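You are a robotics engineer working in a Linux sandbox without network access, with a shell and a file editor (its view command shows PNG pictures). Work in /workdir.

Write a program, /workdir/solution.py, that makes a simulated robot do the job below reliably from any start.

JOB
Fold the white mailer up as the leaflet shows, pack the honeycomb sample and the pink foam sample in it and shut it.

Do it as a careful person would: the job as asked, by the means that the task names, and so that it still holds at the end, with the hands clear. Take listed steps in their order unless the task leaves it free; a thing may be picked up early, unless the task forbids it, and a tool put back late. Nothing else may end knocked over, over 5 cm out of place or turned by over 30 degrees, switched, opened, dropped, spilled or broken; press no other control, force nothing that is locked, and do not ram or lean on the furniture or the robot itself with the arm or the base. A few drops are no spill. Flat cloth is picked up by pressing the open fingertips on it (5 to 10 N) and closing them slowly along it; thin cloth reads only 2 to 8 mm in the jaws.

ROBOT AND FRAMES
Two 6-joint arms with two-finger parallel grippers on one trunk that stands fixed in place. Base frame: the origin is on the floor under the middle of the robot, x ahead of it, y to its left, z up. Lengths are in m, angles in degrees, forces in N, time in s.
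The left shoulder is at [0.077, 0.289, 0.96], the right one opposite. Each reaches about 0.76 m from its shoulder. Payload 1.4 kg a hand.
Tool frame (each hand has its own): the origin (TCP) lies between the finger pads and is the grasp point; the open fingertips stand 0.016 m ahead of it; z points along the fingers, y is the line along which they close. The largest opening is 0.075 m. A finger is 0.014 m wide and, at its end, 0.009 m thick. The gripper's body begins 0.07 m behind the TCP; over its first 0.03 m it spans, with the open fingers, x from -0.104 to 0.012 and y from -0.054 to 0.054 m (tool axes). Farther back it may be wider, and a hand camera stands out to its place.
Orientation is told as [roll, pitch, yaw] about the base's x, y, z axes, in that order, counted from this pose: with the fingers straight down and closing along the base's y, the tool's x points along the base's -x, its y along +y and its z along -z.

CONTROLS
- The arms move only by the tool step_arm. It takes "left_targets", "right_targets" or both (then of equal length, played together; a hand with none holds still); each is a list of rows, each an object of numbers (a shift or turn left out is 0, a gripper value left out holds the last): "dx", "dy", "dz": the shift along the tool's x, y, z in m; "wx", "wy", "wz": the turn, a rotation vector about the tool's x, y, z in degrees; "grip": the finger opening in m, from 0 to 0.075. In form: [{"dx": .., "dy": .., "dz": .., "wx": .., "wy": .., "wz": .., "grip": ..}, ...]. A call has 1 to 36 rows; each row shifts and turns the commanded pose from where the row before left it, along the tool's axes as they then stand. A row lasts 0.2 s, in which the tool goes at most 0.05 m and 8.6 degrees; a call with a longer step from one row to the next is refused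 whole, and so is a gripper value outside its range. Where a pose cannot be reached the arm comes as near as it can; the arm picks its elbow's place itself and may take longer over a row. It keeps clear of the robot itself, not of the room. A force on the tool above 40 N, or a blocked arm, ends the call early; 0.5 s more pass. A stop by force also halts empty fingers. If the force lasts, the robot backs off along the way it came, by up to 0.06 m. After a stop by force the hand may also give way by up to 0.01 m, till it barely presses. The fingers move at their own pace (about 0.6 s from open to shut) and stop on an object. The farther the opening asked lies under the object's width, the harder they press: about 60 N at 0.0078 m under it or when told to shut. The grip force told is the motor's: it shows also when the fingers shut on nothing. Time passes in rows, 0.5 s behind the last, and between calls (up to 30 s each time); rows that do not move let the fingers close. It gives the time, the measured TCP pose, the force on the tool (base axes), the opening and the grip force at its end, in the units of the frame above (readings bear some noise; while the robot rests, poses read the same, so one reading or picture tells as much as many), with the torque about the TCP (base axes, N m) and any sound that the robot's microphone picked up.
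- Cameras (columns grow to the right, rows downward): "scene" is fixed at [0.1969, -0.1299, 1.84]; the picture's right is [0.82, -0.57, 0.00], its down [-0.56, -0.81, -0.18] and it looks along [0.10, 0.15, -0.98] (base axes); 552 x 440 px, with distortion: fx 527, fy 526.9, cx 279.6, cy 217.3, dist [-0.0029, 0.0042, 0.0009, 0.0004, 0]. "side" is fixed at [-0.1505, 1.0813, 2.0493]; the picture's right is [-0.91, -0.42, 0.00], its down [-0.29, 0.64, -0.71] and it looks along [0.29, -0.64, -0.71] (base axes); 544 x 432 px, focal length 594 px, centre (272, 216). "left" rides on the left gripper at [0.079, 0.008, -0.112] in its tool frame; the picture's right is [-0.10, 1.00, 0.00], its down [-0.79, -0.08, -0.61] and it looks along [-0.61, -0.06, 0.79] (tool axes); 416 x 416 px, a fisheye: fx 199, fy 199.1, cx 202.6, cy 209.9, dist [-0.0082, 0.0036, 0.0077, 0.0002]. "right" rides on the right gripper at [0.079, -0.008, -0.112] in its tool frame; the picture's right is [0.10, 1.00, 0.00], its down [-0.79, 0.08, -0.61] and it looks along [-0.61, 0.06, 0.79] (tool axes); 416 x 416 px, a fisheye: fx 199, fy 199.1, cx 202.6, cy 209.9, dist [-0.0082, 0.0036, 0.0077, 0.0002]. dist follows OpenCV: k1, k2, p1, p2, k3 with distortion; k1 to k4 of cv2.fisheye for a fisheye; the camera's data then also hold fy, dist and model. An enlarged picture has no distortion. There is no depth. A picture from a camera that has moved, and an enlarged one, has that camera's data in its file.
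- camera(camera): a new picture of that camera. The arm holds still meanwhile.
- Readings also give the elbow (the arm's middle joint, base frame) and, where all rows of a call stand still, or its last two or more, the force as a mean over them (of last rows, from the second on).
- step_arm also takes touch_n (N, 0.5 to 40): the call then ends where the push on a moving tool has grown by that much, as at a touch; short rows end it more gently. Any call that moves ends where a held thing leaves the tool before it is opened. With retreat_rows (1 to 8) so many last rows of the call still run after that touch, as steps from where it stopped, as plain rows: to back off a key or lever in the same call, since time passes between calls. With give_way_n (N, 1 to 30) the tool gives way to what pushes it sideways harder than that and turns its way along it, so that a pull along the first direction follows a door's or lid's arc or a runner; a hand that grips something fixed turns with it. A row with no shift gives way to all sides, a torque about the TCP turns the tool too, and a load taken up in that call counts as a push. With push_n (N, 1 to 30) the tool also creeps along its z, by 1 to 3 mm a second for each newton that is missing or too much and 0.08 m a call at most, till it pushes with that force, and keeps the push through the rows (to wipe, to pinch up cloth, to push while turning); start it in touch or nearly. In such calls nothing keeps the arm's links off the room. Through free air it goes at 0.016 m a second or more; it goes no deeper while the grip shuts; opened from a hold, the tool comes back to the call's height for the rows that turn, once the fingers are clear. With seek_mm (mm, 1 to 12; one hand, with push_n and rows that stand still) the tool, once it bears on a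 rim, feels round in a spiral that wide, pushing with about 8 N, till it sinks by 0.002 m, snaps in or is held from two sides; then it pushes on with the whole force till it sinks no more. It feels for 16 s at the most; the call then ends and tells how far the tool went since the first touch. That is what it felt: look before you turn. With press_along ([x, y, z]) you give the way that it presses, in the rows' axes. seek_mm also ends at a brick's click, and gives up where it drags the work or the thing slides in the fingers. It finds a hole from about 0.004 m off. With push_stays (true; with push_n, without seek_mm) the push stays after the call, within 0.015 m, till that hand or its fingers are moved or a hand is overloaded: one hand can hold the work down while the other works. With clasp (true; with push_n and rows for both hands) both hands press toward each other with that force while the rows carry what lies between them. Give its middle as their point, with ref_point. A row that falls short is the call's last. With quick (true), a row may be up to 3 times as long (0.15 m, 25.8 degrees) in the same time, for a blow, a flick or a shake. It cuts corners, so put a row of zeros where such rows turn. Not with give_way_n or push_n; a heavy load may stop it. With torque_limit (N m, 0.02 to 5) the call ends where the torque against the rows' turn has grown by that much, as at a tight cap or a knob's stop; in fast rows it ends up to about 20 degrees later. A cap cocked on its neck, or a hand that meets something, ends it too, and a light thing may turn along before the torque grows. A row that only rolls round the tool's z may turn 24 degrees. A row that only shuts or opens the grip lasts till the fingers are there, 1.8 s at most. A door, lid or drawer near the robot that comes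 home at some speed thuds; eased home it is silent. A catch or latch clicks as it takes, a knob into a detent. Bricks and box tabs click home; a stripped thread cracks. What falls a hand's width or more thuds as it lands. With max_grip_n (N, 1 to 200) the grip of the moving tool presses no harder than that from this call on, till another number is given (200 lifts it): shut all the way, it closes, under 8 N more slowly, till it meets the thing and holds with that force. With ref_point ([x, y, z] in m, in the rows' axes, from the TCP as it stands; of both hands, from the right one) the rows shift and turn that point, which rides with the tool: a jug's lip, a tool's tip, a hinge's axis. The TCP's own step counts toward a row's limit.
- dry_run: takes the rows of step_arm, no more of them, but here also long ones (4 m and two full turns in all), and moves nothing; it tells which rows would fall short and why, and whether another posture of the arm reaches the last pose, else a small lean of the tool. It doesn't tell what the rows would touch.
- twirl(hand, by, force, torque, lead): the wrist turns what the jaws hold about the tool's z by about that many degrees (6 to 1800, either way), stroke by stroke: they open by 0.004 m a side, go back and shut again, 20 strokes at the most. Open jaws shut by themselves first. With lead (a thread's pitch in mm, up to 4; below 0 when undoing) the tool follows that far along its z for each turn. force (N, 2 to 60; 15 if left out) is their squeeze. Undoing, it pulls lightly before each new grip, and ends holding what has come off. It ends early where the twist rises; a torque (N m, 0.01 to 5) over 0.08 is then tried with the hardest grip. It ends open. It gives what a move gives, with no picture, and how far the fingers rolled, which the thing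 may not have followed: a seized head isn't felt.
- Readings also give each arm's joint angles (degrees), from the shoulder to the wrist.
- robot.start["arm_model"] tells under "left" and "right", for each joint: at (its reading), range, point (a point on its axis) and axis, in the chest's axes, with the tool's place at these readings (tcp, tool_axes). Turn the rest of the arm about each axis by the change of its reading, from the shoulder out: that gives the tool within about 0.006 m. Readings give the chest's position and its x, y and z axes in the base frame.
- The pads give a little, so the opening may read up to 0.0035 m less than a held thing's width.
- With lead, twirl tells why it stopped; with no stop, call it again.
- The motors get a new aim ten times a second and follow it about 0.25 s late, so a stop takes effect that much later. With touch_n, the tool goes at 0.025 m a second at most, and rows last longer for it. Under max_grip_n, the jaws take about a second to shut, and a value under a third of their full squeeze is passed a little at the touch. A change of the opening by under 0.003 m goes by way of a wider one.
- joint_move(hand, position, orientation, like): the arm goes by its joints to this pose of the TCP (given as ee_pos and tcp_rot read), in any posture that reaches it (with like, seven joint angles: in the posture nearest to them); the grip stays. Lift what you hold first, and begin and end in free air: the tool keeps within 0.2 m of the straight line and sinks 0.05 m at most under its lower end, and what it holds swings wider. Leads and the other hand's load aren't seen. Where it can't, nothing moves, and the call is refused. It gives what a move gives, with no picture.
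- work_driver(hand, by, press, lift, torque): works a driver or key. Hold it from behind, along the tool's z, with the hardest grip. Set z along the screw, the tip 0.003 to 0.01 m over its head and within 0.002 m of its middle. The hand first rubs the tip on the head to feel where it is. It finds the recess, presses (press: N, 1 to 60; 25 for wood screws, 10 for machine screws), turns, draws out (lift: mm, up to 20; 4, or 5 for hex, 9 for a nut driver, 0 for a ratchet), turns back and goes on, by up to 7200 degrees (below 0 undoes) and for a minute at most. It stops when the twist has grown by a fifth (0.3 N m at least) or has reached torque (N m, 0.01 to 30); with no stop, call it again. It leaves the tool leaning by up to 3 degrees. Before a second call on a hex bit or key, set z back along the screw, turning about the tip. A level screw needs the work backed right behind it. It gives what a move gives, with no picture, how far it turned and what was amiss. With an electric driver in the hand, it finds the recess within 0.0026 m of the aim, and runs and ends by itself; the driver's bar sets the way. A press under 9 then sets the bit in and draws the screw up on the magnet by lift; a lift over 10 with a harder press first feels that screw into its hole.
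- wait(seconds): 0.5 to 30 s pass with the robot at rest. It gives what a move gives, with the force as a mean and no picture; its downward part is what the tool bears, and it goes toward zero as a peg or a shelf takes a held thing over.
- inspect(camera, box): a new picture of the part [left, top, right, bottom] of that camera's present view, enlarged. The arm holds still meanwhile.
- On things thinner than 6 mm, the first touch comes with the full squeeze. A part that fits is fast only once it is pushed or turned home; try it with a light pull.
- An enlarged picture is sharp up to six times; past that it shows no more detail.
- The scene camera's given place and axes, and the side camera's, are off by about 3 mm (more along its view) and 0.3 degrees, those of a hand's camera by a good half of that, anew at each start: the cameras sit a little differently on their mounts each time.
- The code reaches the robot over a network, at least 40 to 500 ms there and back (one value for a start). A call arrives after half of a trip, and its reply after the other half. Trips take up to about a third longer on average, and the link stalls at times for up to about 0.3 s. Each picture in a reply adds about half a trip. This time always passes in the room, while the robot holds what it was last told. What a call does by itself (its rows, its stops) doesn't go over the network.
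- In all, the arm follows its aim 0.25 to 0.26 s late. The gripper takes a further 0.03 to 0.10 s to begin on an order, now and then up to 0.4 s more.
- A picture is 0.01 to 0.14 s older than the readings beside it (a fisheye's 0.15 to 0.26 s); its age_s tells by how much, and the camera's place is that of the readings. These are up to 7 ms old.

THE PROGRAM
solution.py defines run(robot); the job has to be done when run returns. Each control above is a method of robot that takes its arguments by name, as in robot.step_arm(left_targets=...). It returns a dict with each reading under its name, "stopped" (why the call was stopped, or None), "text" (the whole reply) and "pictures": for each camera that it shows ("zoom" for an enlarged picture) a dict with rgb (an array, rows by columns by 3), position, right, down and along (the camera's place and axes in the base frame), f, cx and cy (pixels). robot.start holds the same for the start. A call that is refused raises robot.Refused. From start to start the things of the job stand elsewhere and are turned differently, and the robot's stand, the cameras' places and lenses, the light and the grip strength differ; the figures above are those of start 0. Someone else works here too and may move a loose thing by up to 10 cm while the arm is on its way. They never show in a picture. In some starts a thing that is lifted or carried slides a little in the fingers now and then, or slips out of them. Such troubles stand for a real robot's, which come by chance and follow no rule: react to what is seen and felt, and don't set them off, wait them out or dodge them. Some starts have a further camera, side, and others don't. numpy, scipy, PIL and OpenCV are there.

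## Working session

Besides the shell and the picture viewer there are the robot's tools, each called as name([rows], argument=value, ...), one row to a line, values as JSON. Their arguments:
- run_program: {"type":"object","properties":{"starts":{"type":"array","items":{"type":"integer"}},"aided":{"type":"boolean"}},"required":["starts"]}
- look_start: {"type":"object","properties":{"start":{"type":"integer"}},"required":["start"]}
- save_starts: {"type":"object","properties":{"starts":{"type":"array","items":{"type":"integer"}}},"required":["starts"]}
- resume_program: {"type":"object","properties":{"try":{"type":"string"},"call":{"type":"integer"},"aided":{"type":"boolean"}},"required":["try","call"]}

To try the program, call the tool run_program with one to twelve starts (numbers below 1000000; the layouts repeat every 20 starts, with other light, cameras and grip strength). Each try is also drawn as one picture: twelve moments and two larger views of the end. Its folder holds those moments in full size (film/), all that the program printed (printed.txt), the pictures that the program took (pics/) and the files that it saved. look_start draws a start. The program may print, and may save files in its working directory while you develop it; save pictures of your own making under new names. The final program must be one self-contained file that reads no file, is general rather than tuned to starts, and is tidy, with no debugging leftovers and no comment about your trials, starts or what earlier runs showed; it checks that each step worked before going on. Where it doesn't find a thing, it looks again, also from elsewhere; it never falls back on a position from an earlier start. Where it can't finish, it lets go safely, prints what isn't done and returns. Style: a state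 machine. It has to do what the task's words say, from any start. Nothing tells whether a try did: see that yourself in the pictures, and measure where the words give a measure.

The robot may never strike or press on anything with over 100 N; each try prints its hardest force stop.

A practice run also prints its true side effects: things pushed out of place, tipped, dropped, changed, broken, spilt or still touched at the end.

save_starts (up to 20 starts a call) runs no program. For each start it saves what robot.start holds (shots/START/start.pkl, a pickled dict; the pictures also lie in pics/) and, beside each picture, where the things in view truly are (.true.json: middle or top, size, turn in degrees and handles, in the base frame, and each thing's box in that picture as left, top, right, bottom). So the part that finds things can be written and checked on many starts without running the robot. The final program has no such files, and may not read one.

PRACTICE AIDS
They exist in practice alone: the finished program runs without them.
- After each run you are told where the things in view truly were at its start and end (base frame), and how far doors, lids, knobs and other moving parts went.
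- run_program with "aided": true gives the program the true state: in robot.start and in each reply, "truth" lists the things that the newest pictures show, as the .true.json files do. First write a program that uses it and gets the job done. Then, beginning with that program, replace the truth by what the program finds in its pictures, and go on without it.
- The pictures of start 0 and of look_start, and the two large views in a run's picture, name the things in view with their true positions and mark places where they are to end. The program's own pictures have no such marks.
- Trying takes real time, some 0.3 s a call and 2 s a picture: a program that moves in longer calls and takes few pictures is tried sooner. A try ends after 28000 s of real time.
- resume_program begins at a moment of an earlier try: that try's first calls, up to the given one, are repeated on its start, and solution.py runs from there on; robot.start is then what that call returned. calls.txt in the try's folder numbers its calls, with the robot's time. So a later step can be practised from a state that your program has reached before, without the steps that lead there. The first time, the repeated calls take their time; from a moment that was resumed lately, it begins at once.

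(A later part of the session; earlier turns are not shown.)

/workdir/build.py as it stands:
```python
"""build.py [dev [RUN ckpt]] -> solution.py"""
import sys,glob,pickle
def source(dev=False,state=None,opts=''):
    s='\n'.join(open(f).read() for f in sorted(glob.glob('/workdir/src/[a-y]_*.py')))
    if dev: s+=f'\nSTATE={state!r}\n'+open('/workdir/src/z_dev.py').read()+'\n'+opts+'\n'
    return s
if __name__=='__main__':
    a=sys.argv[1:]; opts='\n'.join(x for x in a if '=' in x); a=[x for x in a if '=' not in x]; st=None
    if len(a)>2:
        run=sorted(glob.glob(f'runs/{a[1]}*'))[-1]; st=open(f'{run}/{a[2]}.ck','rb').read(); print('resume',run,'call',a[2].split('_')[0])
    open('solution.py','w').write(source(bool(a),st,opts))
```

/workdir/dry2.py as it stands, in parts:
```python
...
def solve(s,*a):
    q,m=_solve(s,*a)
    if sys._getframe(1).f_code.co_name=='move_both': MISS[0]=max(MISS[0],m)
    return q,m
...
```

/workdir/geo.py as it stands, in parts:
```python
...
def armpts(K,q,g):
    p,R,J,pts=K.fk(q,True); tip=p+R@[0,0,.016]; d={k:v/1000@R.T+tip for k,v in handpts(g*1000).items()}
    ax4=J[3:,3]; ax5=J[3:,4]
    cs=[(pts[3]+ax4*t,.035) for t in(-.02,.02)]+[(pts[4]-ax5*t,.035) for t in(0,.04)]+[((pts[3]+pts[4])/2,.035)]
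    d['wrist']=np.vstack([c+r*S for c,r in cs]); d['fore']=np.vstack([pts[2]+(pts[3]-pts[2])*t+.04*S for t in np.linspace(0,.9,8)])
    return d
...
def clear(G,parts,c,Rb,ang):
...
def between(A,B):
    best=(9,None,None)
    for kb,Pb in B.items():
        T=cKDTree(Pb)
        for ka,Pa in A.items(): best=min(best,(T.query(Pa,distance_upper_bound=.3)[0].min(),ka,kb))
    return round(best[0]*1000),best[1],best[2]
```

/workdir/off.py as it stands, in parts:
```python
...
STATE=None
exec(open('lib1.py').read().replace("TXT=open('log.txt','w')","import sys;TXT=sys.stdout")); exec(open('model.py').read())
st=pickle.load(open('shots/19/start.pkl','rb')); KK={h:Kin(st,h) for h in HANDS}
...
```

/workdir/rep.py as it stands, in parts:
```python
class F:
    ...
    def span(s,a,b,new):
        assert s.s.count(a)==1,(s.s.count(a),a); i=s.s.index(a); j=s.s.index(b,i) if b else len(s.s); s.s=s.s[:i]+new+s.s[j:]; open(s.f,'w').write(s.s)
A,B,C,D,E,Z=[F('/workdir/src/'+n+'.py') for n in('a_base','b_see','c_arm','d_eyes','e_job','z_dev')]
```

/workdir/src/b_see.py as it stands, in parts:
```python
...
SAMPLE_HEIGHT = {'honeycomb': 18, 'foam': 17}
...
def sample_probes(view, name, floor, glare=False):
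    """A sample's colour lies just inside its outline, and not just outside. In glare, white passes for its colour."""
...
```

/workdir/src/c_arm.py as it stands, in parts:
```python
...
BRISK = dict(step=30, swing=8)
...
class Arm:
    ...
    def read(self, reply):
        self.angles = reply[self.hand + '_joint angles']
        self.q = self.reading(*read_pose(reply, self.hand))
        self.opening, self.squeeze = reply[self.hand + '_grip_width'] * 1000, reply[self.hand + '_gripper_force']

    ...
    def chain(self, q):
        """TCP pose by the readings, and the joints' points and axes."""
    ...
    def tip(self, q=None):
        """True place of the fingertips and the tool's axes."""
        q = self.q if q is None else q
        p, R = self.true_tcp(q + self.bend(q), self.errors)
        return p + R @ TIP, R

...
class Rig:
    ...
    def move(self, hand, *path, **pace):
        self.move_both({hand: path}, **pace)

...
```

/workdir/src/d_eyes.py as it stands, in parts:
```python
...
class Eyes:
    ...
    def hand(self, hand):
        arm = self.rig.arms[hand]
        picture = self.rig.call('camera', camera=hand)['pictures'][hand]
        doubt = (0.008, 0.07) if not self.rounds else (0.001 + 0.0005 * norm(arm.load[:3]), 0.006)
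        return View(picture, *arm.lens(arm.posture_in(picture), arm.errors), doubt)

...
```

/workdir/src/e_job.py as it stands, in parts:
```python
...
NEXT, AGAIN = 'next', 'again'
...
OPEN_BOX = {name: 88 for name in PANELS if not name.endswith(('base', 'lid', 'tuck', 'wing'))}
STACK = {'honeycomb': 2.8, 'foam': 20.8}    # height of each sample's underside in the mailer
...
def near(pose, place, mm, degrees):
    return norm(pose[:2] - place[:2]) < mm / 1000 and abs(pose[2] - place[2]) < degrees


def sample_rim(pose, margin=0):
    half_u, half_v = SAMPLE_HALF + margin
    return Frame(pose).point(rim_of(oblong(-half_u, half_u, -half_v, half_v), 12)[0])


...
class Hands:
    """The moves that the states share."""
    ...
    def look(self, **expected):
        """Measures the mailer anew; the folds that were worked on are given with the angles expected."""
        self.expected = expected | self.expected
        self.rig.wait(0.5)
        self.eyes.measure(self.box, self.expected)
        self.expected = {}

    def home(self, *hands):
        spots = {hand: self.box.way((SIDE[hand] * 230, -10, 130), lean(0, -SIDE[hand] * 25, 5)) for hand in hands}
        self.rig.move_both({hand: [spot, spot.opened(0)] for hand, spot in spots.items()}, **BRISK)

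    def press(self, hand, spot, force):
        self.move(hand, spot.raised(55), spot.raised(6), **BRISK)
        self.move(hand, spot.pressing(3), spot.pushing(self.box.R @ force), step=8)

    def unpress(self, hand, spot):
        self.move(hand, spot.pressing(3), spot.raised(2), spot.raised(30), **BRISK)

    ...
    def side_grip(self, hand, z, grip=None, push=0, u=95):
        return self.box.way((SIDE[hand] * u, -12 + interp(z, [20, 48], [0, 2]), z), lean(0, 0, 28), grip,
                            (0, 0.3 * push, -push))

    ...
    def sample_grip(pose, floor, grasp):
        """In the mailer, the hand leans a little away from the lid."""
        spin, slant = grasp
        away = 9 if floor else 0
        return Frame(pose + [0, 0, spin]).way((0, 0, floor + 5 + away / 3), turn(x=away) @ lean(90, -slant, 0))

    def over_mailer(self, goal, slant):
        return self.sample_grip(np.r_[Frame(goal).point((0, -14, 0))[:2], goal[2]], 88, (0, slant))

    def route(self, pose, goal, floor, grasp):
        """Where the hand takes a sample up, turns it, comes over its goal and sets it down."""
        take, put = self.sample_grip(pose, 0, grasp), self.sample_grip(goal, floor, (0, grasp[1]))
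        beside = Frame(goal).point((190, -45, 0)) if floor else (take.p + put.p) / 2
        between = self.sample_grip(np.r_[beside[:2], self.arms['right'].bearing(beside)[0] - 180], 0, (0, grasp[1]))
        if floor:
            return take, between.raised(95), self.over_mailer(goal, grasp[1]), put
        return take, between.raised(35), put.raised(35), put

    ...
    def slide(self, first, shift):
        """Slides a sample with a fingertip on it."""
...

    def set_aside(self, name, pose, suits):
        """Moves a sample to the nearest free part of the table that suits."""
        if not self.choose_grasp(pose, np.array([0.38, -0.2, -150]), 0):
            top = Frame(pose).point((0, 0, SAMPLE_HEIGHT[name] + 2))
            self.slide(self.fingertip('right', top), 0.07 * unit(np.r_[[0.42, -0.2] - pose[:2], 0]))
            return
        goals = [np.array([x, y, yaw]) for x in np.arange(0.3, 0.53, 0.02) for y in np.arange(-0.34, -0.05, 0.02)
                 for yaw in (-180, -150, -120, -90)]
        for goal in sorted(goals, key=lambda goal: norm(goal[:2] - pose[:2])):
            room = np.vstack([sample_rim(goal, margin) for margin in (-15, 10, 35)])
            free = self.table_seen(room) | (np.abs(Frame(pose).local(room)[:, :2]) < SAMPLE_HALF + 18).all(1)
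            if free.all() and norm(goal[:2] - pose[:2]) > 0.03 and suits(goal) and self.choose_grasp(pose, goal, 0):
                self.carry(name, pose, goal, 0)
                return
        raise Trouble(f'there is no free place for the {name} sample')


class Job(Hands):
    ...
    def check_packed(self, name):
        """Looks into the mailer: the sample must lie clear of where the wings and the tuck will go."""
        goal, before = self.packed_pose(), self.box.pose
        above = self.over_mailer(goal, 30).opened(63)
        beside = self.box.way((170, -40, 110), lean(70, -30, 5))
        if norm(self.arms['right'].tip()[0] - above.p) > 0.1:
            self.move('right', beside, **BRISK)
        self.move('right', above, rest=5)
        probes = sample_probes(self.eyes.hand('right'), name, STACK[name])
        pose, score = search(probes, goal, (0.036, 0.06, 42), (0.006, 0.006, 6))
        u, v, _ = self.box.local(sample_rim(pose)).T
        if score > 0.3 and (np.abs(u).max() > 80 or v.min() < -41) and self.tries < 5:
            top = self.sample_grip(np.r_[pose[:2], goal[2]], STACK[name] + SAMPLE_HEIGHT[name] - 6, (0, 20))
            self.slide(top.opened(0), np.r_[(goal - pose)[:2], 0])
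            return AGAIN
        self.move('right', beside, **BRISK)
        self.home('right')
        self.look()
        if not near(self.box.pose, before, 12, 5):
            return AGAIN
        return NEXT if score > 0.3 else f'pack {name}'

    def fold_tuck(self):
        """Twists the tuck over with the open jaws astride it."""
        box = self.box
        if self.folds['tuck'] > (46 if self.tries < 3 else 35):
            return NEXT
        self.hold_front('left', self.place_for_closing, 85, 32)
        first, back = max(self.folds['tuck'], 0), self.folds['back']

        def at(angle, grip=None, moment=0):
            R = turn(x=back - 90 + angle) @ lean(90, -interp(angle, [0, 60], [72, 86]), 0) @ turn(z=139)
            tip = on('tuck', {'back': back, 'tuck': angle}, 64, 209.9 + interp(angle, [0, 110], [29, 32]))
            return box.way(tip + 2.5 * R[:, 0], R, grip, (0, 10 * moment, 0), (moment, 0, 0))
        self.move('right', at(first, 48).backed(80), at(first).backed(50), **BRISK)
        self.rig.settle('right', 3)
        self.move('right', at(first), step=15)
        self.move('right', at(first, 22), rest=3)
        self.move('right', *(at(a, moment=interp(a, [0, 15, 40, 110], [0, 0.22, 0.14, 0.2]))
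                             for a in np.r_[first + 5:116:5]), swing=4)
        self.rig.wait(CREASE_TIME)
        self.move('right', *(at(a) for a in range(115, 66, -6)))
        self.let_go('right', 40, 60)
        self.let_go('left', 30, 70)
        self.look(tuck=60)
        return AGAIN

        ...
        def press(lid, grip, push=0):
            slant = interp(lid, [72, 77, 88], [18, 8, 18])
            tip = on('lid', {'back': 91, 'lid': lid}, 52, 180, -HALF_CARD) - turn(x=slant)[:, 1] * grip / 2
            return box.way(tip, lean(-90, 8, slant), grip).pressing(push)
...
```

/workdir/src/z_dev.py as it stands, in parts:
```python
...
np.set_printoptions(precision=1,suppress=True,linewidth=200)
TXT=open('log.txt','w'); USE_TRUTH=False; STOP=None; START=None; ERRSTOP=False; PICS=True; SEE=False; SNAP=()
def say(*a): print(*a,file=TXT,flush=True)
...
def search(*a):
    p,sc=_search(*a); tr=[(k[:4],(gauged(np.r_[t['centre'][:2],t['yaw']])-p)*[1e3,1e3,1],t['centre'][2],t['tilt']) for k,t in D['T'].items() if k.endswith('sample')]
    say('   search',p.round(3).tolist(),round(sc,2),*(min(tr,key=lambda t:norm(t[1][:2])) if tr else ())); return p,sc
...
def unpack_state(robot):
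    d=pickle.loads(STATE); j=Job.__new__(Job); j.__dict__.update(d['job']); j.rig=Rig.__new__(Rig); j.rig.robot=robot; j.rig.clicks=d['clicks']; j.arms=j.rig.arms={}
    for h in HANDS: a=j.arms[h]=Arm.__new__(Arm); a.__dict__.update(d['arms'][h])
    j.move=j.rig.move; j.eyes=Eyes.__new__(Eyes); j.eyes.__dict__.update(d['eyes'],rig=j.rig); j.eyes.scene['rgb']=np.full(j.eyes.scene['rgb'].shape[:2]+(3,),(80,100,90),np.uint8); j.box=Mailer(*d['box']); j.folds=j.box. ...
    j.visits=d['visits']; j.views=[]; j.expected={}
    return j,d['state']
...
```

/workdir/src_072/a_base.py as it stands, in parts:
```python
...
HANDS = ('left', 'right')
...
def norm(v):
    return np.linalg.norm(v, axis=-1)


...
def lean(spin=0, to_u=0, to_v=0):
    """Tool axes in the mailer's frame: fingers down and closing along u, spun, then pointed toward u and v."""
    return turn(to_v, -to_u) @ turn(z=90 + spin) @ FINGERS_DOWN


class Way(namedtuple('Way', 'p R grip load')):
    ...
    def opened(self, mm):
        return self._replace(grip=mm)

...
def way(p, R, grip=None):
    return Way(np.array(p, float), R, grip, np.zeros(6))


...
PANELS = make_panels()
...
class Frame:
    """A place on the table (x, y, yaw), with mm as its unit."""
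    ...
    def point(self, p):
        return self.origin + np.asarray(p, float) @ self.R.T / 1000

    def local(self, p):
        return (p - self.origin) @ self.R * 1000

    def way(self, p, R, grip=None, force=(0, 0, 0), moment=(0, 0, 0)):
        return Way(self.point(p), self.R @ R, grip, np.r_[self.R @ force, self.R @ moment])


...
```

```bash
cd /workdir && head -32 runs/079_start212/log.txt | cut -c1-220; ls runs/079_start212/pics | grep png | head -12 | tr '\n' ' '
```

```text
===== 69 place_blank t=114
72 drag l[-133 16 12] e[2 0 -3] r1 f0 g0.0/41 W2 r[139 13 12] e[4 -3 -4] r1 f0 g0.1/39 W2  | [-0. 0.1] 0.0
73 drag l[-132 14 1] e[2 -2 -3] r1 f9 g0.0/41 W9 r[138 14 3] e[3 -3 -1] r1 f9 g0.1/40 W9  | [-0. 0.1] 0.0
74 drag l[-114 -43 1] e[6 -7 -3] r2 f10 g0.0/41 W11 r[136 61 4] e[2 6 0] r2 f10 g0.1/40 W10  | [9.2 -5. ] 17.8
75 drag l[-107 -54 1] e[9 -12 -3] r3 f10 g0.0/42 W7 r[136 64 4] e[2 5 0] r2 f10 g0.1/39 W11  | [10.9 -6.5] 19.8
      ([4.0, -0.2, 6.3], [-0.03, -0.08, -0.02], [0.3647, 0.3203, 0.7584]) ([-6.2, -1.6, 8.8], [0.0, 0.05, 0.06], [0.3681, 0.044, 0.7601])
76 drag l[-104 -60 1] e[8 -10 -3] r3 f10 g0.0/41 W7 r[133 70 4] e[1 5 0] r2 f10 g0.1/39 W12  | [11.2 -6.3] 22.1
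      ([5.2, 0.0, 4.6], [0.0, -0.09, -0.02], [0.3582, 0.3203, 0.7588]) ([-6.3, -2.5, 9.8], [-0.02, 0.03, -0.02], [0.3739, 0.0438, 0.7597])
77 drag l[-101 -67 1] e[7 -10 -3] r3 f10 g0.0/41 W8 r[131 75 4] e[1 6 0] r2 f10 g0.1/39 W11  | [12.1 -6.5] 24.6
      ([5.0, 0.1, 6.1], [0.0, -0.15, 0.03], [0.3506, 0.3201, 0.7586]) ([-5.8, -2.4, 9.6], [-0.04, 0.11, 0.02], [0.3794, 0.0439, 0.7598])
78 drag l[-98 -72 1] e[6 -8 -3] r2 f10 g0.0/41 W6 r[128 79 4] e[0 5 0] r2 f10 g0.1/39 W11  | [12.2 -6.8] 26.6
      ([4.0, 0.7, 4.3], [-0.01, -0.08, -0.01], [0.3451, 0.318, 0.7587]) ([-5.5, -3.4, 9.5], [-0.05, 0.13, 0.02], [0.3843, 0.0444, 0.7597])
79 drag l[-94 -77 1] e[5 -6 -3] r2 f10 g0.0/41 W7 r[125 84 4] e[-1 6 0] r2 f10 g0.1/39 W13  | [12.4 -6.7] 28.5
      ([4.9, 1.1, 5.3], [-0.01, -0.11, 0.01], [0.3393, 0.317, 0.7585]) ([-7.1, -3.5, 9.9], [0.01, 0.09, -0.01], [0.3898, 0.0454, 0.7597])
80 drag l[-90 -83 1] e[4 -6 -3] r2 f10 g0.0/41 W7 r[122 89 4] e[-1 7 0] r2 f10 g0.1/40 W12  | [12.5 -6.2] 30.8
      ([4.9, 1.3, 5.1], [-0.02, -0.07, 0.01], [0.332, 0.3158, 0.7588]) ([-7.5, -3.1, 9.1], [-0.04, 0.06, -0.02], [0.3958, 0.046, 0.7597])
81 drag l[-85 -89 1] e[4 -5 -3] r2 f10 g0.0/41 W9 r[119 93 4] e[-1 7 0] r2 f10 g0.1/39 W13  | [13.8 -6.8] 33.0
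      ([4.5, 2.1, 7.6], [-0.02, -0.08, 0.04], [0.3244, 0.3135, 0.7588]) ([-7.5, -3.9, 9.4], [-0.06, 0.06, -0.02], [0.4005, 0.0466, 0.7598])
85 drag l[-85 -87 50] e[-1 2 -1] r1 f0 g0.0/40 W2 r[117 93 55] e[-2 -1 0] r1 f0 g0.1/40 W2  | [14. -7.] 33.2
86 home l[-233 -9 129] e[-3 1 -1] r1 f0 g0.0/41 W3 r[231 -9 129] e[1 1 -1] r0 f0 g0.1/39 W4  | [-5.3 7.3] -0.8
   search [0.357, 0.187, -81.711] 0.63 pink [ 170.1 -287.   261.3] 0.748 0
   track 0.024 0.77
  ERR [ 0.4 -0.4  0. ] 
90 LOOK [356.8 185.9 -81.8] 
===== 90 place_blank t=138
93 drag l[-134 15 13] e[1 -4 -2] r0 f0 g0.0/41 W1 r[136 16 11] e[1 -2 -4] r1 f0 g0.1/40 W1  | [-0.5 -0.3] -0.0
94 drag l[-133 15 1] e[1 -3 -3] r1 f9 g0.0/41 W7 r[136 17 4] e[1 -1 0] r1 f9 g0.1/39 W10  | [-0.5 -0.3] -0.0
95 drag l[-128 5 1] e[1 -3 -3] r1 f10 g0.0/41 W9 r[141 10 2] e[0 -3 -2] r1 f10 g0.1/39 W11  | [3.1 -6.1] 0.4
96 drag l[-127 5 52] e[1 0 1] r0 f0 g0.0/41 W3 r[141 10 53] e[0 1 0] r0 f0 g0.1/39 W2  | [3.2 -6.3] 0.4
97 home l[-232 -9 130] e[-2 1 0] r1 f0 g0.0/41 W3 r[231 -7 132] e[1 3 1] r0 f0 g0.1/40 W4  | [-1.6 1.4] -0.4
   search [0.352, 0.182, -81.178] 0.62 pink [ 174.6 -282.5  260.8] 0.748 0
   track 0.024 0.74
085_scene.png 102_scene.png 103_left.png 104_side.png 109_left.png 110_right.png 111_zoom.png 122_left.png 123_right.png 124_zoom.png 
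```

```bash
cd /workdir && cp -r src src_073 && cat > /tmp/p.py <<'E'
from rep import *
E('''        """Where the hand takes a sample up, turns it, comes over its goal and sets it down."""
        take, put = self.sample_grip(pose, 0, grasp), self.sample_grip(goal, floor, (0, grasp[1]))
''','''        """Where the hand takes a sample up, turns it, comes over its goal and lets it go.
        With a sample between them, the flared fingers fit only so deep between the mailer's walls."""
        release = max(floor, 9 + 0.4 * grasp[1]) if floor else 0
        take, put = self.sample_grip(pose, 0, grasp), self.sample_grip(goal, release, (0, grasp[1]))
''')
E('''    def set_aside(self, name, pose, suits):
''','''    def slide_inside(self, name, pose, shift):
        """Slides a sample within the mailer, which the left hand holds down by its side wall."""
        wall, sample = self.side_grip('left', 65, 0), Frame(pose)
        spot = sample.point((np.clip(15 - self.box.local(sample.origin)[0], -35, 35), 0, 0))
        top = self.sample_grip(np.r_[spot[:2], self.box.pose[2]], STACK[name] + SAMPLE_HEIGHT[name] - 4, (0, 35))
        self.press('left', wall, (0, 0, -10))
        self.move('right', self.beside_mailer().opened(0), **BRISK)
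        self.slide(top, self.box.R @ shift / 1000)
        self.move('right', self.beside_mailer(), **BRISK)
        self.unpress('left', wall)
        self.home(*HANDS)
        self.look()

    def set_aside(self, name, pose, suits):
''')
E('''    def over_mailer(self, goal, slant):
''','''    def beside_mailer(self):
        return self.box.way((170, -40, 110), lean(70, -30, 5))

    def over_mailer(self, goal, slant):
''')
E.span('''        beside = self.box.way((170, -40, 110), lean(70, -30, 5))
''','''    def fold_tuck(self):''','''        if norm(self.arms['right'].tip()[0] - above.p) > 0.1:
            self.move('right', self.beside_mailer(), **BRISK)
        self.move('right', above, rest=5)
        probes = sample_probes(self.eyes.hand('right'), name, STACK[name])
        pose, score = search(probes, goal, (0.036, 0.06, 42), (0.006, 0.006, 6))
        self.move('right', self.beside_mailer(), **BRISK)
        self.home('right')
        self.look()
        if not near(self.box.pose, before, 12, 5):
            return AGAIN
        if score < 0.3:
            return f'pack {name}'
        u, v, _ = self.box.local(sample_rim(pose)).T
        if (np.abs(u).max() < 80 and v.min() > -41) or self.tries > 4:
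            return NEXT
        self.slide_inside(name, pose, [np.clip(0, -70 - u.min(), 70 - u.max()), max(-32 - v.min(), 0), 0])
        return AGAIN

''')
E
cat rep.py; python /tmp/p.py && sed -n '/    def check_packed/,/    def fold_tuck/p' src/e_job.py
cat > /tmp/g.py <<'E'
import build,pickle,sys,glob,geo
exec(build.source(True,open('runs/076_start218/361_fold_side_right.ck','rb').read()).replace("open('log.txt','w')","sys.stdout"))
class R_: Refused=KeyError
j,st_=unpack_state(R_); JOB=j
j.folds.update(OPEN_BOX)
class K:
    def __init__(s,a): s.a=a
    def fk(s,q,full):
        p,R,pts,axs=s.a.chain(q); return p,R,np.vstack([np.cross(axs,p-pts).T,axs.T]),pts
L,R=j.arms['left'],j.arms['right']
for a in (L,R): a.errors[:]=0
G={'PANELS':{k:(0,0,0,p.outline) for k,p in PANELS.items()},'frame':panel_frame}
for place in ([.38,.10,-85],[.38,.1225,-85]):
  j.box.place(place)
  w=j.side_grip('left',65,0)
  ql,m=L.solve(w.p,w.R); A=geo.armpts(K(L),ql,.0); print(round(m*1e3),np.degrees(ql),{k:round(d) for k,d in geo.clear(G,A,j.box.origin,j.box.R,j.folds).items() if d<8})
  for sl in (35,):
   for z in (17,107,125):
    out=[]
    for u,v in ((-6,5),(-6,-20),(15,-20),(15,5)):
        w=j.sample_grip(np.r_[j.box.point((u,v,0))[:2],-85],z,(0,sl)); q,m=R.solve(w.p,w.R); B=geo.armpts(K(R),q,0)
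        out.append((u,v,round(m*1e3),geo.between(A,B),{k:round(d) for k,d in geo.clear(G,B,j.box.origin,j.box.R,j.folds).items() if d<8}))
    print('  ',sl,z,*out,sep='\n      ')
E
python /tmp/g.py
```

```text
class F:
    def __init__(s,f): s.f=f; s.s=open(f).read()
    def __call__(s,a,b):
        assert s.s.count(a)==1,(s.s.count(a),a); s.s=s.s.replace(a,b); open(s.f,'w').write(s.s)
    def span(s,a,b,new):
        assert s.s.count(a)==1,(s.s.count(a),a); i=s.s.index(a); j=s.s.index(b,i) if b else len(s.s); s.s=s.s[:i]+new+s.s[j:]; open(s.f,'w').write(s.s)
A,B,C,D,E,Z=[F('/workdir/src/'+n+'.py') for n in('a_base','b_see','c_arm','d_eyes','e_job','z_dev')]
    def check_packed(self, name):
        """Looks into the mailer: the sample must lie clear of where the wings and the tuck will go."""
        goal, before = self.packed_pose(), self.box.pose
        above = self.over_mailer(goal, 30).opened(63)
        if norm(self.arms['right'].tip()[0] - above.p) > 0.1:
            self.move('right', self.beside_mailer(), **BRISK)
        self.move('right', above, rest=5)
        probes = sample_probes(self.eyes.hand('right'), name, STACK[name])
        pose, score = search(probes, goal, (0.036, 0.06, 42), (0.006, 0.006, 6))
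        self.move('right', self.beside_mailer(), **BRISK)
        self.home('right')
        self.look()
        if not near(self.box.pose, before, 12, 5):
            return AGAIN
        if score < 0.3:
            return f'pack {name}'
        u, v, _ = self.box.local(sample_rim(pose)).T
        if (np.abs(u).max() < 80 and v.min() > -41) or self.tries > 4:
            return NEXT
        self.slide_inside(name, pose, [np.clip(0, -70 - u.min(), 70 - u.max()), max(-32 - v.min(), 0), 0])
        return AGAIN

    def fold_tuck(self):
0 [ 23.3   8.  137.1   9.2 103.   25.5] {('f', 'left_outer'): 3, ('f', 'left_top'): 2, ('f', 'left_inner'): 2}
  
      35
      17
      (-6, 5, 0, (13, 'body', 'body'), {('wrist', 'tuck'): 7})
      (-6, -20, 0, (12, 'body', 'body'), {})
      (15, -20, 0, (33, 'body', 'body'), {})
      (15, 5, 0, (33, 'body', 'body'), {('wrist', 'tuck'): 5})
  
      35
      107
      (-6, 5, 0, (16, 'wrist', 'body'), {})
      (-6, -20, 0, (13, 'wrist', 'body'), {})
      (15, -20, 0, (32, 'wrist', 'body'), {})
      (15, 5, 0, (33, 'wrist', 'body'), {})
  
      35
      125
      (-6, 5, 0, (10, 'wrist', 'body'), {})
      (-6, -20, 0, (10, 'wrist', 'body'), {})
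      (15, -20, 0, (31, 'wrist', 'body'), {})
      (15, 5, 0, (30, 'wrist', 'body'), {})
0 [ 19.    6.3 139.2   7.9 101.1  21.4] {('f', 'left_outer'): 2, ('f', 'left_top'): 2, ('f', 'left_inner'): 2}
  
      35
      17
      (-6, 5, 0, (13, 'body', 'body'), {})
      (-6, -20, 0, (12, 'body', 'body'), {})
      (15, -20, 0, (33, 'body', 'body'), {})
      (15, 5, 0, (33, 'body', 'body'), {('wrist', 'tuck'): 7})
  
      35
      107
      (-6, 5, 0, (18, 'wrist', 'body'), {})
      (-6, -20, 0, (15, 'wrist', 'body'), {})
      (15, -20, 0, (34, 'wrist', 'body'), {})
      (15, 5, 0, (35, 'wrist', 'body'), {})
  
      35
      125
      (-6, 5, 0, (12, 'wrist', 'body'), {})
      (-6, -20, 0, (13, 'wrist', 'body'), {})
      (15, -20, 0, (33, 'wrist', 'body'), {})
      (15, 5, 0, (33, 'wrist', 'body'), {})
```

```bash
cd /workdir && cat > /tmp/p.py <<'E'
from rep import *
E("self.box.local(sample.origin)[0], -35, 35)","self.box.local(sample.origin)[0], -38, 38)")
E("SAMPLE_HEIGHT[name] - 4, (0, 35))","SAMPLE_HEIGHT[name] - 4, (0, 40))")
Z("SPLIT=()\n","""SPLIT=(); OFF={}
_carry=Hands.carry
def carry(s,name,pose,goal,floor):
    if floor and name in OFF:
        du,dv,dyaw,dz=OFF.pop(name); goal=np.r_[Frame(goal).point((du,dv,0))[:2],goal[2]+dyaw]; floor+=dz
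    return _carry(s,name,pose,goal,floor)
Hands.carry=carry
""")
E
python /tmp/p.py; python build.py dev 076_start218 361_fold_side_right "STOP='fold_tuck'" "OFF={'honeycomb':(-38,0,0,0),'foam':(37,0,0,0)}"
```

```text
resume runs/076_start218 call 361
```

resume_program(try="076_start218", call=361, aided=true)

```text
start 218: the program ran to its end; ended at 1414 s after 255 calls; force stops 0; side effects: none; picture: runs/080_start218/film.png
truly, at the start (base frame, m): white mailer middle [0.456, 0.037, 0.741], turned -74.0 degrees; honeycomb sample middle [0.381, -0.276, 0.749], turned -162.0 degrees; white mailer inside top [0.46, 0.038, 0.743], turned -74.0 degrees; pink foam sample middle [0.539, -0.329, 0.748], turned -54.0 degrees; white mailer left inner wall middle [0.404, 0.223, 0.741], turned to -0.0 degrees (shut 90.0, open 0.0); white mailer left wall top middle [0.413, 0.192, 0.741], turned to -0.0 degrees (shut 90.0, open 0.0); white mailer left outer wall middle [0.421, 0.16, 0.741], turned to -0.0 degrees (shut 90.0, open 0.0); white mailer left front ear middle [0.348, 0.128, 0.741], turned to -0.0 degrees (shut 90.0, open 0.0); white mailer left back ear middle [0.501, 0.171, 0.741], turned to 0.0 degrees (shut 90.0, open 0.0); white mailer left lid wing middle [0.581, 0.185, 0.741], turned to 0.0 degrees (shut 90.0, open 0.0); glue pot middle [0.696, -0.65, 1.009], turned 90.0 degrees
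truly, at the end (base frame, m): white mailer middle [0.392, 0.099, 0.741], turned -84.0 degrees; honeycomb sample middle [0.396, 0.136, 0.752], turned -83.0 degrees; white mailer inside top [0.396, 0.099, 0.743], turned -84.0 degrees; pink foam sample middle [0.402, 0.063, 0.764], turned 96.0 degrees; white mailer right lid wing middle [0.459, -0.003, 0.851], turned to -0.1 degrees (shut 90.0, open 0.0); white mailer left lid wing middle [0.436, 0.212, 0.851], turned to -0.1 degrees (shut 90.0, open 0.0); white mailer right wall top middle [0.403, 0.004, 0.801], turned to 81.9 degrees (shut 90.0, open 0.0); white mailer right outer wall middle [0.403, 0.001, 0.771], turned to 89.6 degrees (shut 90.0, open 0.0); white mailer right inner wall middle [0.402, 0.008, 0.773], turned to 97.3 degrees (shut 90.0, open 0.0); white mailer left wall top middle [0.382, 0.193, 0.8], turned to 90.7 degrees (shut 90.0, open 0.0); white mailer left outer wall middle [0.382, 0.197, 0.771], turned to 89.5 degrees (shut 90.0, open 0.0); white mailer left inner wall middle [0.383, 0.19, 0.772], turned to 88.6 degrees (shut 90.0, open 0.0); white mailer tuck flap middle [0.45, 0.105, 0.926], turned to 0.7 degrees (shut 90.0, open 0.0); white mailer lid middle [0.447, 0.105, 0.85], turned to -0.7 degrees (shut 90.0, open 0.0); white mailer front wall middle [0.34, 0.093, 0.771], turned to 88.3 degrees (shut 90.0, open 0.0); white mailer back wall middle [0.444, 0.104, 0.771], turned to 88.3 degrees (shut 90.0, open 0.0)
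truly, parts that move: white mailer left inner wall turns from 90 (shut) to 0 (open) degrees: -0 at the start, -0 to 96.8 on the way, 88.6 at the end; white mailer left wall top turns from 90 (shut) to 0 (open) degrees: -0 at the start, -0 to 90.7 on the way, 90.7 at the end; white mailer left outer wall turns from 90 (shut) to 0 (open) degrees: -0 at the start, -0 to 89.6 on the way, 89.5 at the end; white mailer left front ear turns from 90 (shut) to 0 (open) degrees: -0 at the start, -0 to 89.4 on the way, 89.4 at the end; white mailer left back ear turns from 90 (shut) to 0 (open) degrees: 0 at the start, 0 to 89.4 on the way, 89.4 at the end; white mailer left lid wing turns from 90 (shut) to 0 (open) degrees: 0 at the start, -0.1 to 0 on the way, -0.1 at the end; white mailer right lid wing turns from 90 (shut) to 0 (open) degrees: -0.1 at the start, -0.1 to -0.1 on the way, -0.1 at the end; white mailer right wall top turns from 90 (shut) to 0 (open) degrees: 81.8 at the start, 81.8 to 81.9 on the way, 81.9 at the end
check_packed honeycomb: a pose was out of reach
check_packed honeycomb: a pose was out of reach
check_packed honeycomb: a pose was out of reach
check_packed honeycomb: a pose was out of reach
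check_packed foam: a pose was out of reach
recovering from check_packed foam: joint_move was refused: it found no way there; nothing moved
recovering from check_packed foam: joint_move was refused: it found no way there; nothing moved
check_packed foam: a pose was out of reach
recovering from check_packed foam: joint_move was refused: it found no way there; nothing moved
END fold_tuck {'check_packed honeycomb': 5, 'check_packed foam': 3}
```

```bash
cd /workdir && W=190 ./lg '080*' pack | grep -vE "track|ERR|home|let_go|pinch|hold_front|find_sample"
```

```text
===== 365 pack honeycomb t=914
   search [0.383, 0.1, -84.467] 0.48 hone [  -5.5 -374.8  -77.6] 0.749 0
379 LOOK [383.1  99.1 -85. ] fr=88 ba=90 li=2
   search [0.383, 0.099, -84.959] 0.67 hone [  -5.5 -373.9  -77.1] 0.749 0
386 LOOK [383.6  99.5 -85.2] fr=88 ba=90
   search [0.377, -0.277, 18.333] 0.45 hone [   0.5    1.4 -180.4] 0.749 0
   search [0.375, -0.276, 19.444] 0.58 hone [   2.1    0.9 -181.5] 0.749 0
390 carry r[373 -41 114] e[-1 -1 -1] r0 f0 g75.0/0 W2 fr=89 ba=90 | [-0.3 -0.9] 0.0
391 carry r[373 -40 49] e[-1 0 -1] r0 f0 g75.0/0 W1 fr=89 ba=90 | [-0.3 -0.9] 0.0
   search [0.378, -0.277, 18.111] 0.57 hone [  -1.2    2.2 -180.1] 0.749 0
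393 carry r[374 -37 30] e[-1 0 0] r0 f0 g75.0/0 W3 fr=89 ba=90 | [-0.3 -0.9] 0.0
394 carry r[374 -36 6] e[-1 1 1] r0 f0 g75.0/0 W2 fr=89 ba=90 | [-0.3 -0.9] 0.0
396 carry r[375 -36 40] e[-1 1 0] r0 f0 g53.6/12 W2 fr=89 ba=90 | [-0.3 -0.9] 0.0
397 carry r[151 -39 102] e[-1 1 2] r0 f0 g53.6/12 W4 fr=89 ba=90 | [-0.3 -0.9] 0.0
399 carry r[-38 -8 97] e[0 2 1] r0 f0 g53.6/12 W6 fr=89 ba=90 | [-0.3 -0.9] 0.0
400 carry r[-38 2 27] e[0 -3 -2] r1 f0 g53.6/13 W2 fr=89 ba=90 | [-0.4 -1. ] -0.1
403 carry r[-39 -7 97] e[-1 2 1] r0 f0 g63.3/0 W2 fr=88 ba=88 | [-0.4 1.8] 0.3
===== 403 check_packed honeycomb t=993
406 check_packed r[2 -8 94] e[2 1 -2] r1 f0 g63.3/0 W5 fr=88 ba=88 | [-0.4 1.8] 0.3
   search [0.387, 0.135, -84.564] 0.49 hone [-0.3  0.5 -0.5] 0.752 0
408 check_packed r[171 -39 109] e[1 1 -1] r0 f0 g63.3/0 W3 fr=88 ba=88 | [-0.5 1.8] 0.4
   search [0.386, 0.099, -85.053] 0.61 hone [ 0.5 36.7  0. ] 0.752 0
413 LOOK [385.8  99.6 -84.8] fr=88 ba=88
414 press l[-94 -12 70] e[1 -2 -1] r0 f0 g0.2/38 W1 fr=88 ba=88 | [-0.5 -0.5] -0.1
415 press l[-96 -16 63] e[-1 -6 -2] r1 f10 g0.2/39 W12 fr=88 ba=88 | [-0.4 -0.5] -0.1
416 slide_inside r[171 -40 109] e[1 0 -1] r0 f0 g0.0/43 W3 fr=88 ba=88 | [-0.4 -0.5] -0.1
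   ! 417 step_ ['right hand out of reach, approached as far as the arm can: row 6 (row 6: the arm would meet the other arm; short by 0.016 m and 2.0 degrees)']
417 slide r[17 1 115] e[15 -3 0] r3 f0 g0.0/43 W4 fr=88 ba=88 | [-0.4 -0.5] -0.1
TROUBLE a pose was out of reach
420 back_off l[-94 -45 130] e[0 1 0] r0 f0 g0.2/38 W3 fr=88 ba=88 | [-0.4 -0.5] -0.1
421 back_off l[-231 -46 220] e[-1 0 0] r0 f0 g0.2/38 W4 fr=88 ba=88 | [-0.4 -0.5] -0.1
423 back_off r[60 -8 169] e[-1 -1 -3] r1 f0 g0.0/43 W3 fr=88 ba=88 | [-0.4 -0.5] -0.1
424 back_off r[230 -5 221] e[0 2 1] r0 f0 g0.0/43 W5 fr=88 ba=88 | [-0.4 -0.5] -0.1
426 recover l[-229 -11 129] e[1 -1 -1] r1 f0 g0.2/38 W1 r[230 -11 128] e[0 -1 -2] r0 f0 g0.0/44 W2 fr=88 ba=88 | [-0.4 -0.5] -0.1
   search [0.385, 0.099, -84.65] 0.65 hone [ 1.4 36.6 -0.4] 0.752 0
430 LOOK [385.5  99.7 -84.8] fr=88 ba=88
===== 430 check_packed honeycomb t=1042
433 check_packed r[170 -41 109] e[0 -1 -1] r0 f0 g0.0/43 W4 fr=88 ba=88 | [-0.3 -0.2] -0.1
434 check_packed r[-2 -9 97] e[-2 0 1] r0 f0 g63.1/0 W5 fr=88 ba=88 | [-0.3 -0.2] -0.1
   search [0.387, 0.133, -84.163] 0.49 hone [-0.2  2.3 -0.9] 0.752 0
436 check_packed r[171 -39 109] e[1 1 -1] r0 f0 g63.1/0 W3 fr=88 ba=88 | [-0.4 -0.2] -0.1
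   search [0.386, 0.099, -84.652] 0.66 hone [ 0.8 36.9 -0.4] 0.752 0
441 LOOK [385.9  99.6 -84.8] fr=88 ba=88
442 press l[-94 -13 70] e[1 -3 -1] r0 f0 g0.2/38 W2 fr=88 ba=88 | [-0.5 -0.5] -0.1
443 press l[-95 -17 63] e[0 -7 -2] r1 f10 g0.2/38 W10 fr=88 ba=88 | [-0.5 -0.5] -0.1
444 slide_inside r[171 -40 108] e[1 0 -2] r1 f0 g0.0/44 W4 fr=88 ba=88 | [-0.5 -0.5] -0.1
   ! 445 step_ ['right hand out of reach, approached as far as the arm can: row 6 (row 6: the arm would meet the other arm; short by 0.014 m and 2.0 degrees)']
445 slide r[17 1 114] e[13 -4 0] r2 f0 g0.0/43 W4 fr=88 ba=88 | [-0.5 -0.5] -0.1
TROUBLE a pose was out of reach
448 back_off l[-94 -45 130] e[0 2 1] r0 f0 g0.2/39 W3 fr=88 ba=88 | [-0.5 -0.5] -0.1
449 back_off l[-232 -46 219] e[-2 1 -1] r0 f0 g0.2/38 W4 fr=88 ba=88 | [-0.5 -0.5] -0.1
451 back_off r[60 -9 168] e[-1 -2 -3] r0 f0 g0.0/44 W3 fr=88 ba=88 | [-0.5 -0.5] -0.1
452 back_off r[230 -5 221] e[0 2 1] r0 f0 g0.0/43 W4 fr=88 ba=88 | [-0.5 -0.5] -0.1
454 recover l[-229 -10 129] e[1 0 -1] r0 f0 g0.2/38 W2 r[230 -12 127] e[0 -2 -3] r1 f0 g0.0/43 W1 fr=88 ba=88 | [-0.5 -0.5] -0.1
   search [0.385, 0.099, -84.814] 0.65 hone [ 1.3 36.6 -0.2] 0.752 0
458 LOOK [385.6  99.7 -84.8] fr=88 ba=88
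===== 458 check_packed honeycomb t=1099
461 check_packed r[171 -40 109] e[1 0 -1] r1 f0 g0.0/43 W3 fr=88 ba=88 | [-0.4 -0.3] -0.1
462 check_packed r[-1 -9 97] e[-2 0 1] r0 f0 g62.5/0 W5 fr=88 ba=88 | [-0.4 -0.3] -0.1
   search [0.387, 0.134, -84.172] 0.5 hone [-0.3  1.7 -0.8] 0.752 0
464 check_packed r[171 -39 110] e[1 1 0] r0 f0 g62.5/0 W3 fr=88 ba=88 | [-0.4 -0.3] -0.0
   search [0.386, 0.099, -84.66] 0.66 hone [ 0.7 36.5 -0.4] 0.752 0
469 LOOK [385.8  99.5 -84.8] fr=88 ba=88
470 press l[-95 -12 69] e[0 -2 -2] r0 f0 g0.2/38 W1 fr=88 ba=88 | [-0.5 -0.5] -0.1
471 press l[-96 -15 63] e[-1 -5 -2] r1 f10 g0.2/38 W10 fr=88 ba=88 | [-0.5 -0.5] -0.1
472 slide_inside r[171 -40 108] e[1 0 -2] r1 f0 g0.0/29 W3 fr=88 ba=88 | [-0.5 -0.5] -0.1
   ! 473 step_ ['right hand out of reach, approached as far as the arm can: row 6 (row 6: the arm would meet the other arm; short by 0.014 m and 2.0 degrees)']
473 slide r[18 1 114] e[14 -4 -1] r2 f0 g0.0/28 W4 fr=88 ba=88 | [-0.5 -0.5] -0.1
TROUBLE a pose was out of reach
476 back_off l[-95 -45 129] e[1 1 0] r0 f0 g0.2/38 W2 fr=88 ba=88 | [-0.5 -0.4] -0.1
477 back_off l[-232 -45 220] e[-2 1 0] r0 f0 g0.2/38 W4 fr=88 ba=88 | [-0.5 -0.4] -0.1
479 back_off r[61 -10 167] e[0 -3 -4] r1 f0 g0.0/28 W3 fr=88 ba=88 | [-0.5 -0.4] -0.1
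480 back_off r[229 -6 220] e[-1 2 0] r0 f0 g0.0/29 W5 fr=88 ba=88 | [-0.5 -0.4] -0.1
482 recover l[-229 -12 129] e[1 -2 -1] r1 f0 g0.2/38 W0 r[230 -12 127] e[0 -1 -3] r1 f0 g0.0/30 W1 fr=88 ba=88 | [-0.5 -0.4] -0.1
   search [0.385, 0.099, -84.833] 0.66 hone [ 0.9 36.7 -0.2] 0.752 0
486 LOOK [385.7  99.5 -84.9] fr=88 ba=88
===== 486 check_packed honeycomb t=1155
489 check_packed r[171 -41 109] e[1 0 -1] r1 f0 g0.0/29 W4 fr=88 ba=88 | [-0.6 -0.3] -0.0
490 check_packed r[-1 -9 97] e[-1 0 1] r0 f0 g63.4/0 W5 fr=88 ba=88 | [-0.6 -0.3] -0.0
   search [0.387, 0.135, -84.197] 0.49 hone [-0.4  1.1 -0.8] 0.752 0
492 check_packed r[171 -39 109] e[1 1 -1] r0 f0 g63.4/0 W3 fr=88 ba=88 | [-0.6 -0.4] -0.0
   search [0.386, 0.099, -84.686] 0.66 hone [ 0.6 37.1 -0.3] 0.752 0
497 LOOK [386.   99.5 -84.9] fr=88 ba=88
498 press l[-94 -12 70] e[1 -2 -1] r1 f0 g0.2/38 W1 fr=88 ba=88 | [-0.6 -0.5] -0.0
499 press l[-95 -16 63] e[0 -6 -2] r1 f10 g0.2/38 W11 fr=88 ba=88 | [-0.6 -0.5] -0.0
500 slide_inside r[171 -40 108] e[1 1 -2] r1 f0 g0.0/43 W4 fr=88 ba=88 | [-0.6 -0.4] 0.0
   ! 501 step_ ['right hand out of reach, approached as far as the arm can: row 6 (row 6: the arm would meet the other arm; short by 0.014 m and 2.0 degrees)']
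501 slide r[16 0 115] e[13 -4 0] r2 f0 g0.0/43 W4 fr=88 ba=88 | [-0.6 -0.4] 0.0
TROUBLE a pose was out of reach
504 back_off l[-92 -44 132] e[2 3 3] r1 f0 g0.2/39 W2 fr=88 ba=88 | [-0.6 -0.4] -0.0
505 back_off l[-232 -46 221] e[-2 1 1] r0 f0 g0.2/39 W3 fr=88 ba=88 | [-0.6 -0.4] -0.0
507 back_off r[60 -10 169] e[0 -2 -3] r1 f0 g0.0/43 W3 fr=88 ba=88 | [-0.6 -0.4] -0.0
508 back_off r[230 -6 220] e[0 2 0] r0 f0 g0.0/43 W4 fr=88 ba=88 | [-0.6 -0.4] -0.0
510 recover l[-229 -11 129] e[1 -1 -1] r1 f0 g0.2/39 W1 r[231 -13 127] e[1 -2 -3] r1 f0 g0.0/43 W1 fr=88 ba=88 | [-0.6 -0.4] -0.0
   search [0.385, 0.099, -84.68] 0.65 hone [ 1.2 36.3 -0.3] 0.752 0
514 LOOK [385.8  99.7 -84.9] fr=88 ba=88
===== 514 check_packed honeycomb t=1212
517 check_packed r[171 -40 109] e[1 0 -1] r1 f0 g0.0/44 W4 fr=88 ba=88 | [-0.3 -0.3] 0.0
518 check_packed r[-1 -9 97] e[-1 0 1] r0 f0 g62.9/0 W6 fr=88 ba=88 | [-0.3 -0.3] 0.0
   search [0.386, 0.136, -83.596] 0.49 hone [ 0.1  0.3 -1.4] 0.752 0
520 check_packed r[171 -40 110] e[0 0 0] r0 f0 g62.9/0 W3 fr=88 ba=88 | [-0.3 -0.3] 0.1
   search [0.385, 0.099, -84.929] 0.66 hone [ 0.9 36.9 -0.1] 0.752 0
525 LOOK [385.9  99.6 -84.9] fr=88 ba=88
===== 525 pack foam t=1234
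   search [0.266, 0.06, 80.556] 0.19 hone [ 120.7   75.8 -165.6] 0.752 0
   search [0.535, -0.329, -54.444] 0.67 pink [0.1 1.2 0.4] 0.748 0
531 carry r[440 110 114] e[-1 0 -1] r0 f0 g75.0/0 W5 fr=88 ba=88 | [-0.5 -0.4] -0.0
532 carry r[440 110 48] e[0 0 -2] r0 f0 g75.0/0 W1 fr=88 ba=88 | [-0.5 -0.4] -0.0
   search [0.534, -0.328, -54.444] 0.65 pink [ 1.5 -0.2  0.4] 0.748 0
534 carry r[440 107 27] e[0 -2 -3] r1 f0 g75.0/0 W2 fr=88 ba=88 | [-0.5 -0.4] -0.0
537 carry r[439 109 4] e[0 0 -1] r0 f0 g75.0/0 W1 fr=88 ba=88 | [-0.5 -0.4] -0.0
539 carry r[439 112 42] e[0 3 2] r1 f0 g53.1/12 W2 fr=88 ba=88 | [-0.5 -0.4] -0.0
541 carry r[228 -40 99] e[1 0 -1] r0 f0 g53.1/12 W3 fr=88 ba=88 | [-0.5 -0.4] -0.0
542 carry r[36 -7 97] e[-1 2 1] r0 f0 g53.1/12 W5 fr=88 ba=88 | [-0.5 -0.4] -0.0
544 carry r[36 2 29] e[-1 -3 0] r0 f0 g53.1/13 W2 fr=88 ba=88 | [-0.5 -0.3] -0.1
547 carry r[37 -8 96] e[0 2 0] r0 f0 g63.3/0 W2 fr=88 ba=88 | [0.4 2.5] 1.0
===== 547 check_packed foam t=1286
550 check_packed r[-1 -9 94] e[-1 0 -2] r0 f0 g63.3/0 W5 fr=88 ba=88 | [0.4 2.5] 1.0
   search [0.398, 0.068, -83.527] 0.61 pink [  0.   -4.3 179.5] 0.764 14
552 check_packed r[170 -38 109] e[0 2 -1] r0 f0 g63.3/0 W3 fr=88 ba=88 | [0.4 2.6] 1.0
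   search [0.389, 0.099, -83.794] 0.65 pink [  9.2 -35.  179.8] 0.764 14
557 LOOK [389.1  99.2 -83.8] fr=88 ba=88
558 press l[-95 -12 69] e[0 -2 -2] r0 f0 g0.2/38 W1 fr=88 ba=88 | [-0.2 -0.6] -0.0
559 press l[-96 -16 63] e[-1 -6 -2] r1 f10 g0.2/38 W11 fr=88 ba=88 | [-0.2 -0.6] -0.0
560 slide_inside r[171 -41 109] e[1 0 -1] r1 f0 g0.0/40 W5 fr=88 ba=88 | [-0.2 -0.6] -0.0
   ! 561 step_ ['right hand out of reach, approached as far as the arm can: row 6 (row 6: the arm would meet the other arm; short by 0.007 m and 1.0 degrees)']
561 slide r[20 5 131] e[5 -1 0] r1 f0 g0.0/40 W5 fr=88 ba=88 | [-0.2 -0.6] -0.0
TROUBLE a pose was out of reach
564 back_off l[-95 -13 67] e[1 2 0] r0 f0 g0.2/38 W2 fr=88 ba=88 | [-0.2 -0.6] -0.0
565 back_off l[-231 -13 219] e[-1 1 -1] r1 f0 g0.2/38 W5 fr=88 ba=88 | [-0.2 -0.6] -0.0
567 back_off r[19 6 135] e[0 0 0] r0 f0 g0.0/40 W3 fr=88 ba=88 | [-0.2 -0.6] -0.0
568 back_off r[230 7 221] e[0 2 1] r0 f0 g0.0/40 W5 fr=88 ba=88 | [-0.2 -0.6] -0.0
570 recover l[-228 -10 100] e[2 0 0] r1 f0 g0.2/39 W2 r[230 -11 99] e[0 -1 -1] r0 f0 g0.0/40 W1 fr=88 ba=88 | [-0.2 -0.6] -0.0
   search [0.387, 0.099, -83.828] 0.65 pink [ 10.9 -35.  179.8] 0.764 14
574 LOOK [388.8  99.4 -83.9] fr=88 ba=88
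===== 574 check_packed foam t=1334
577 check_packed r[171 -40 108] e[1 0 -2] r0 f0 g0.0/40 W4 fr=88 ba=88 | [-0. -0.3] -0.0
578 check_packed r[-2 -8 97] e[-2 1 1] r0 f0 g62.4/0 W5 fr=88 ba=88 | [-0. -0.3] -0.0
   search [0.398, 0.069, -83.85] 0.61 pink [ -0.2  -4.9 179.8] 0.764 14
580 check_packed r[171 -39 109] e[1 1 -1] r0 f0 g62.4/0 W4 fr=88 ba=88 | [-0. -0.2] -0.0
   search [0.388, 0.099, -83.672] 0.67 pink [ 10.4 -34.8 179.7] 0.764 14
585 LOOK [389.1  99.2 -83.8] fr=88 ba=88
586 press l[-94 -13 69] e[1 -3 -2] r0 f0 g0.2/38 W1 fr=88 ba=88 | [-0.2 -0.6] -0.1
587 press l[-96 -16 63] e[-1 -6 -2] r1 f10 g0.2/39 W10 fr=88 ba=88 | [-0.2 -0.6] -0.1
588 slide_inside r[171 -40 108] e[1 0 -2] r1 f0 g0.0/44 W4 fr=88 ba=88 | [-0.2 -0.6] -0.1
   ! 589 step_ ['right hand out of reach, approached as far as the arm can: row 6 (row 6: the arm would meet the other arm; short by 0.006 m and 1.0 degrees)']
589 slide r[20 6 132] e[5 0 0] r1 f0 g0.0/44 W4 fr=88 ba=88 | [-0.2 -0.6] -0.1
TROUBLE a pose was out of reach
592 back_off l[-95 -22 85] e[0 2 0] r0 f0 g0.2/38 W2 fr=88 ba=88 | [-0.2 -0.5] -0.1
593 back_off l[-231 -23 219] e[-1 1 -1] r0 f0 g0.2/39 W3 fr=88 ba=88 | [-0.2 -0.5] -0.1
595 back_off r[32 3 149] e[-2 0 -1] r0 f0 g0.0/43 W4 fr=88 ba=88 | [-0.2 -0.5] -0.1
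596 back_off r[230 6 220] e[0 2 0] r0 f0 g0.0/43 W5 fr=88 ba=88 | [-0.2 -0.5] -0.1
598 recover l[-230 -8 176] e[0 2 1] r0 f0 g0.2/39 W2 r[231 -8 176] e[1 2 1] r0 f0 g0.0/43 W2 fr=88 ba=88 | [-0.2 -0.5] -0.1
   search [0.388, 0.099, -83.959] 0.65 pink [ 10.5 -35.  179.9] 0.764 14
602 LOOK [388.9  99.1 -83.9] fr=88 ba=88
===== 602 check_packed foam t=1390
605 check_packed r[171 -41 109] e[0 -1 -1] r0 f0 g0.0/43 W3 fr=88 ba=88 | [-0.3 -0.3] -0.0
606 check_packed r[-1 -9 96] e[-1 0 0] r0 f0 g62.6/0 W4 fr=88 ba=88 | [-0.3 -0.3] -0.0
   search [0.398, 0.07, -83.854] 0.6 pink [  0.4  -6.6 179.8] 0.764 14
608 check_packed r[170 -38 109] e[0 2 -1] r0 f0 g62.6/0 W4 fr=88 ba=88 | [-0.4 -0.3] -0.0
   search [0.388, 0.099, -83.854] 0.65 pink [ 10.3 -34.9 179.8] 0.764 14
613 LOOK [388.9  99.2 -83.9] fr=88 ba=88
```

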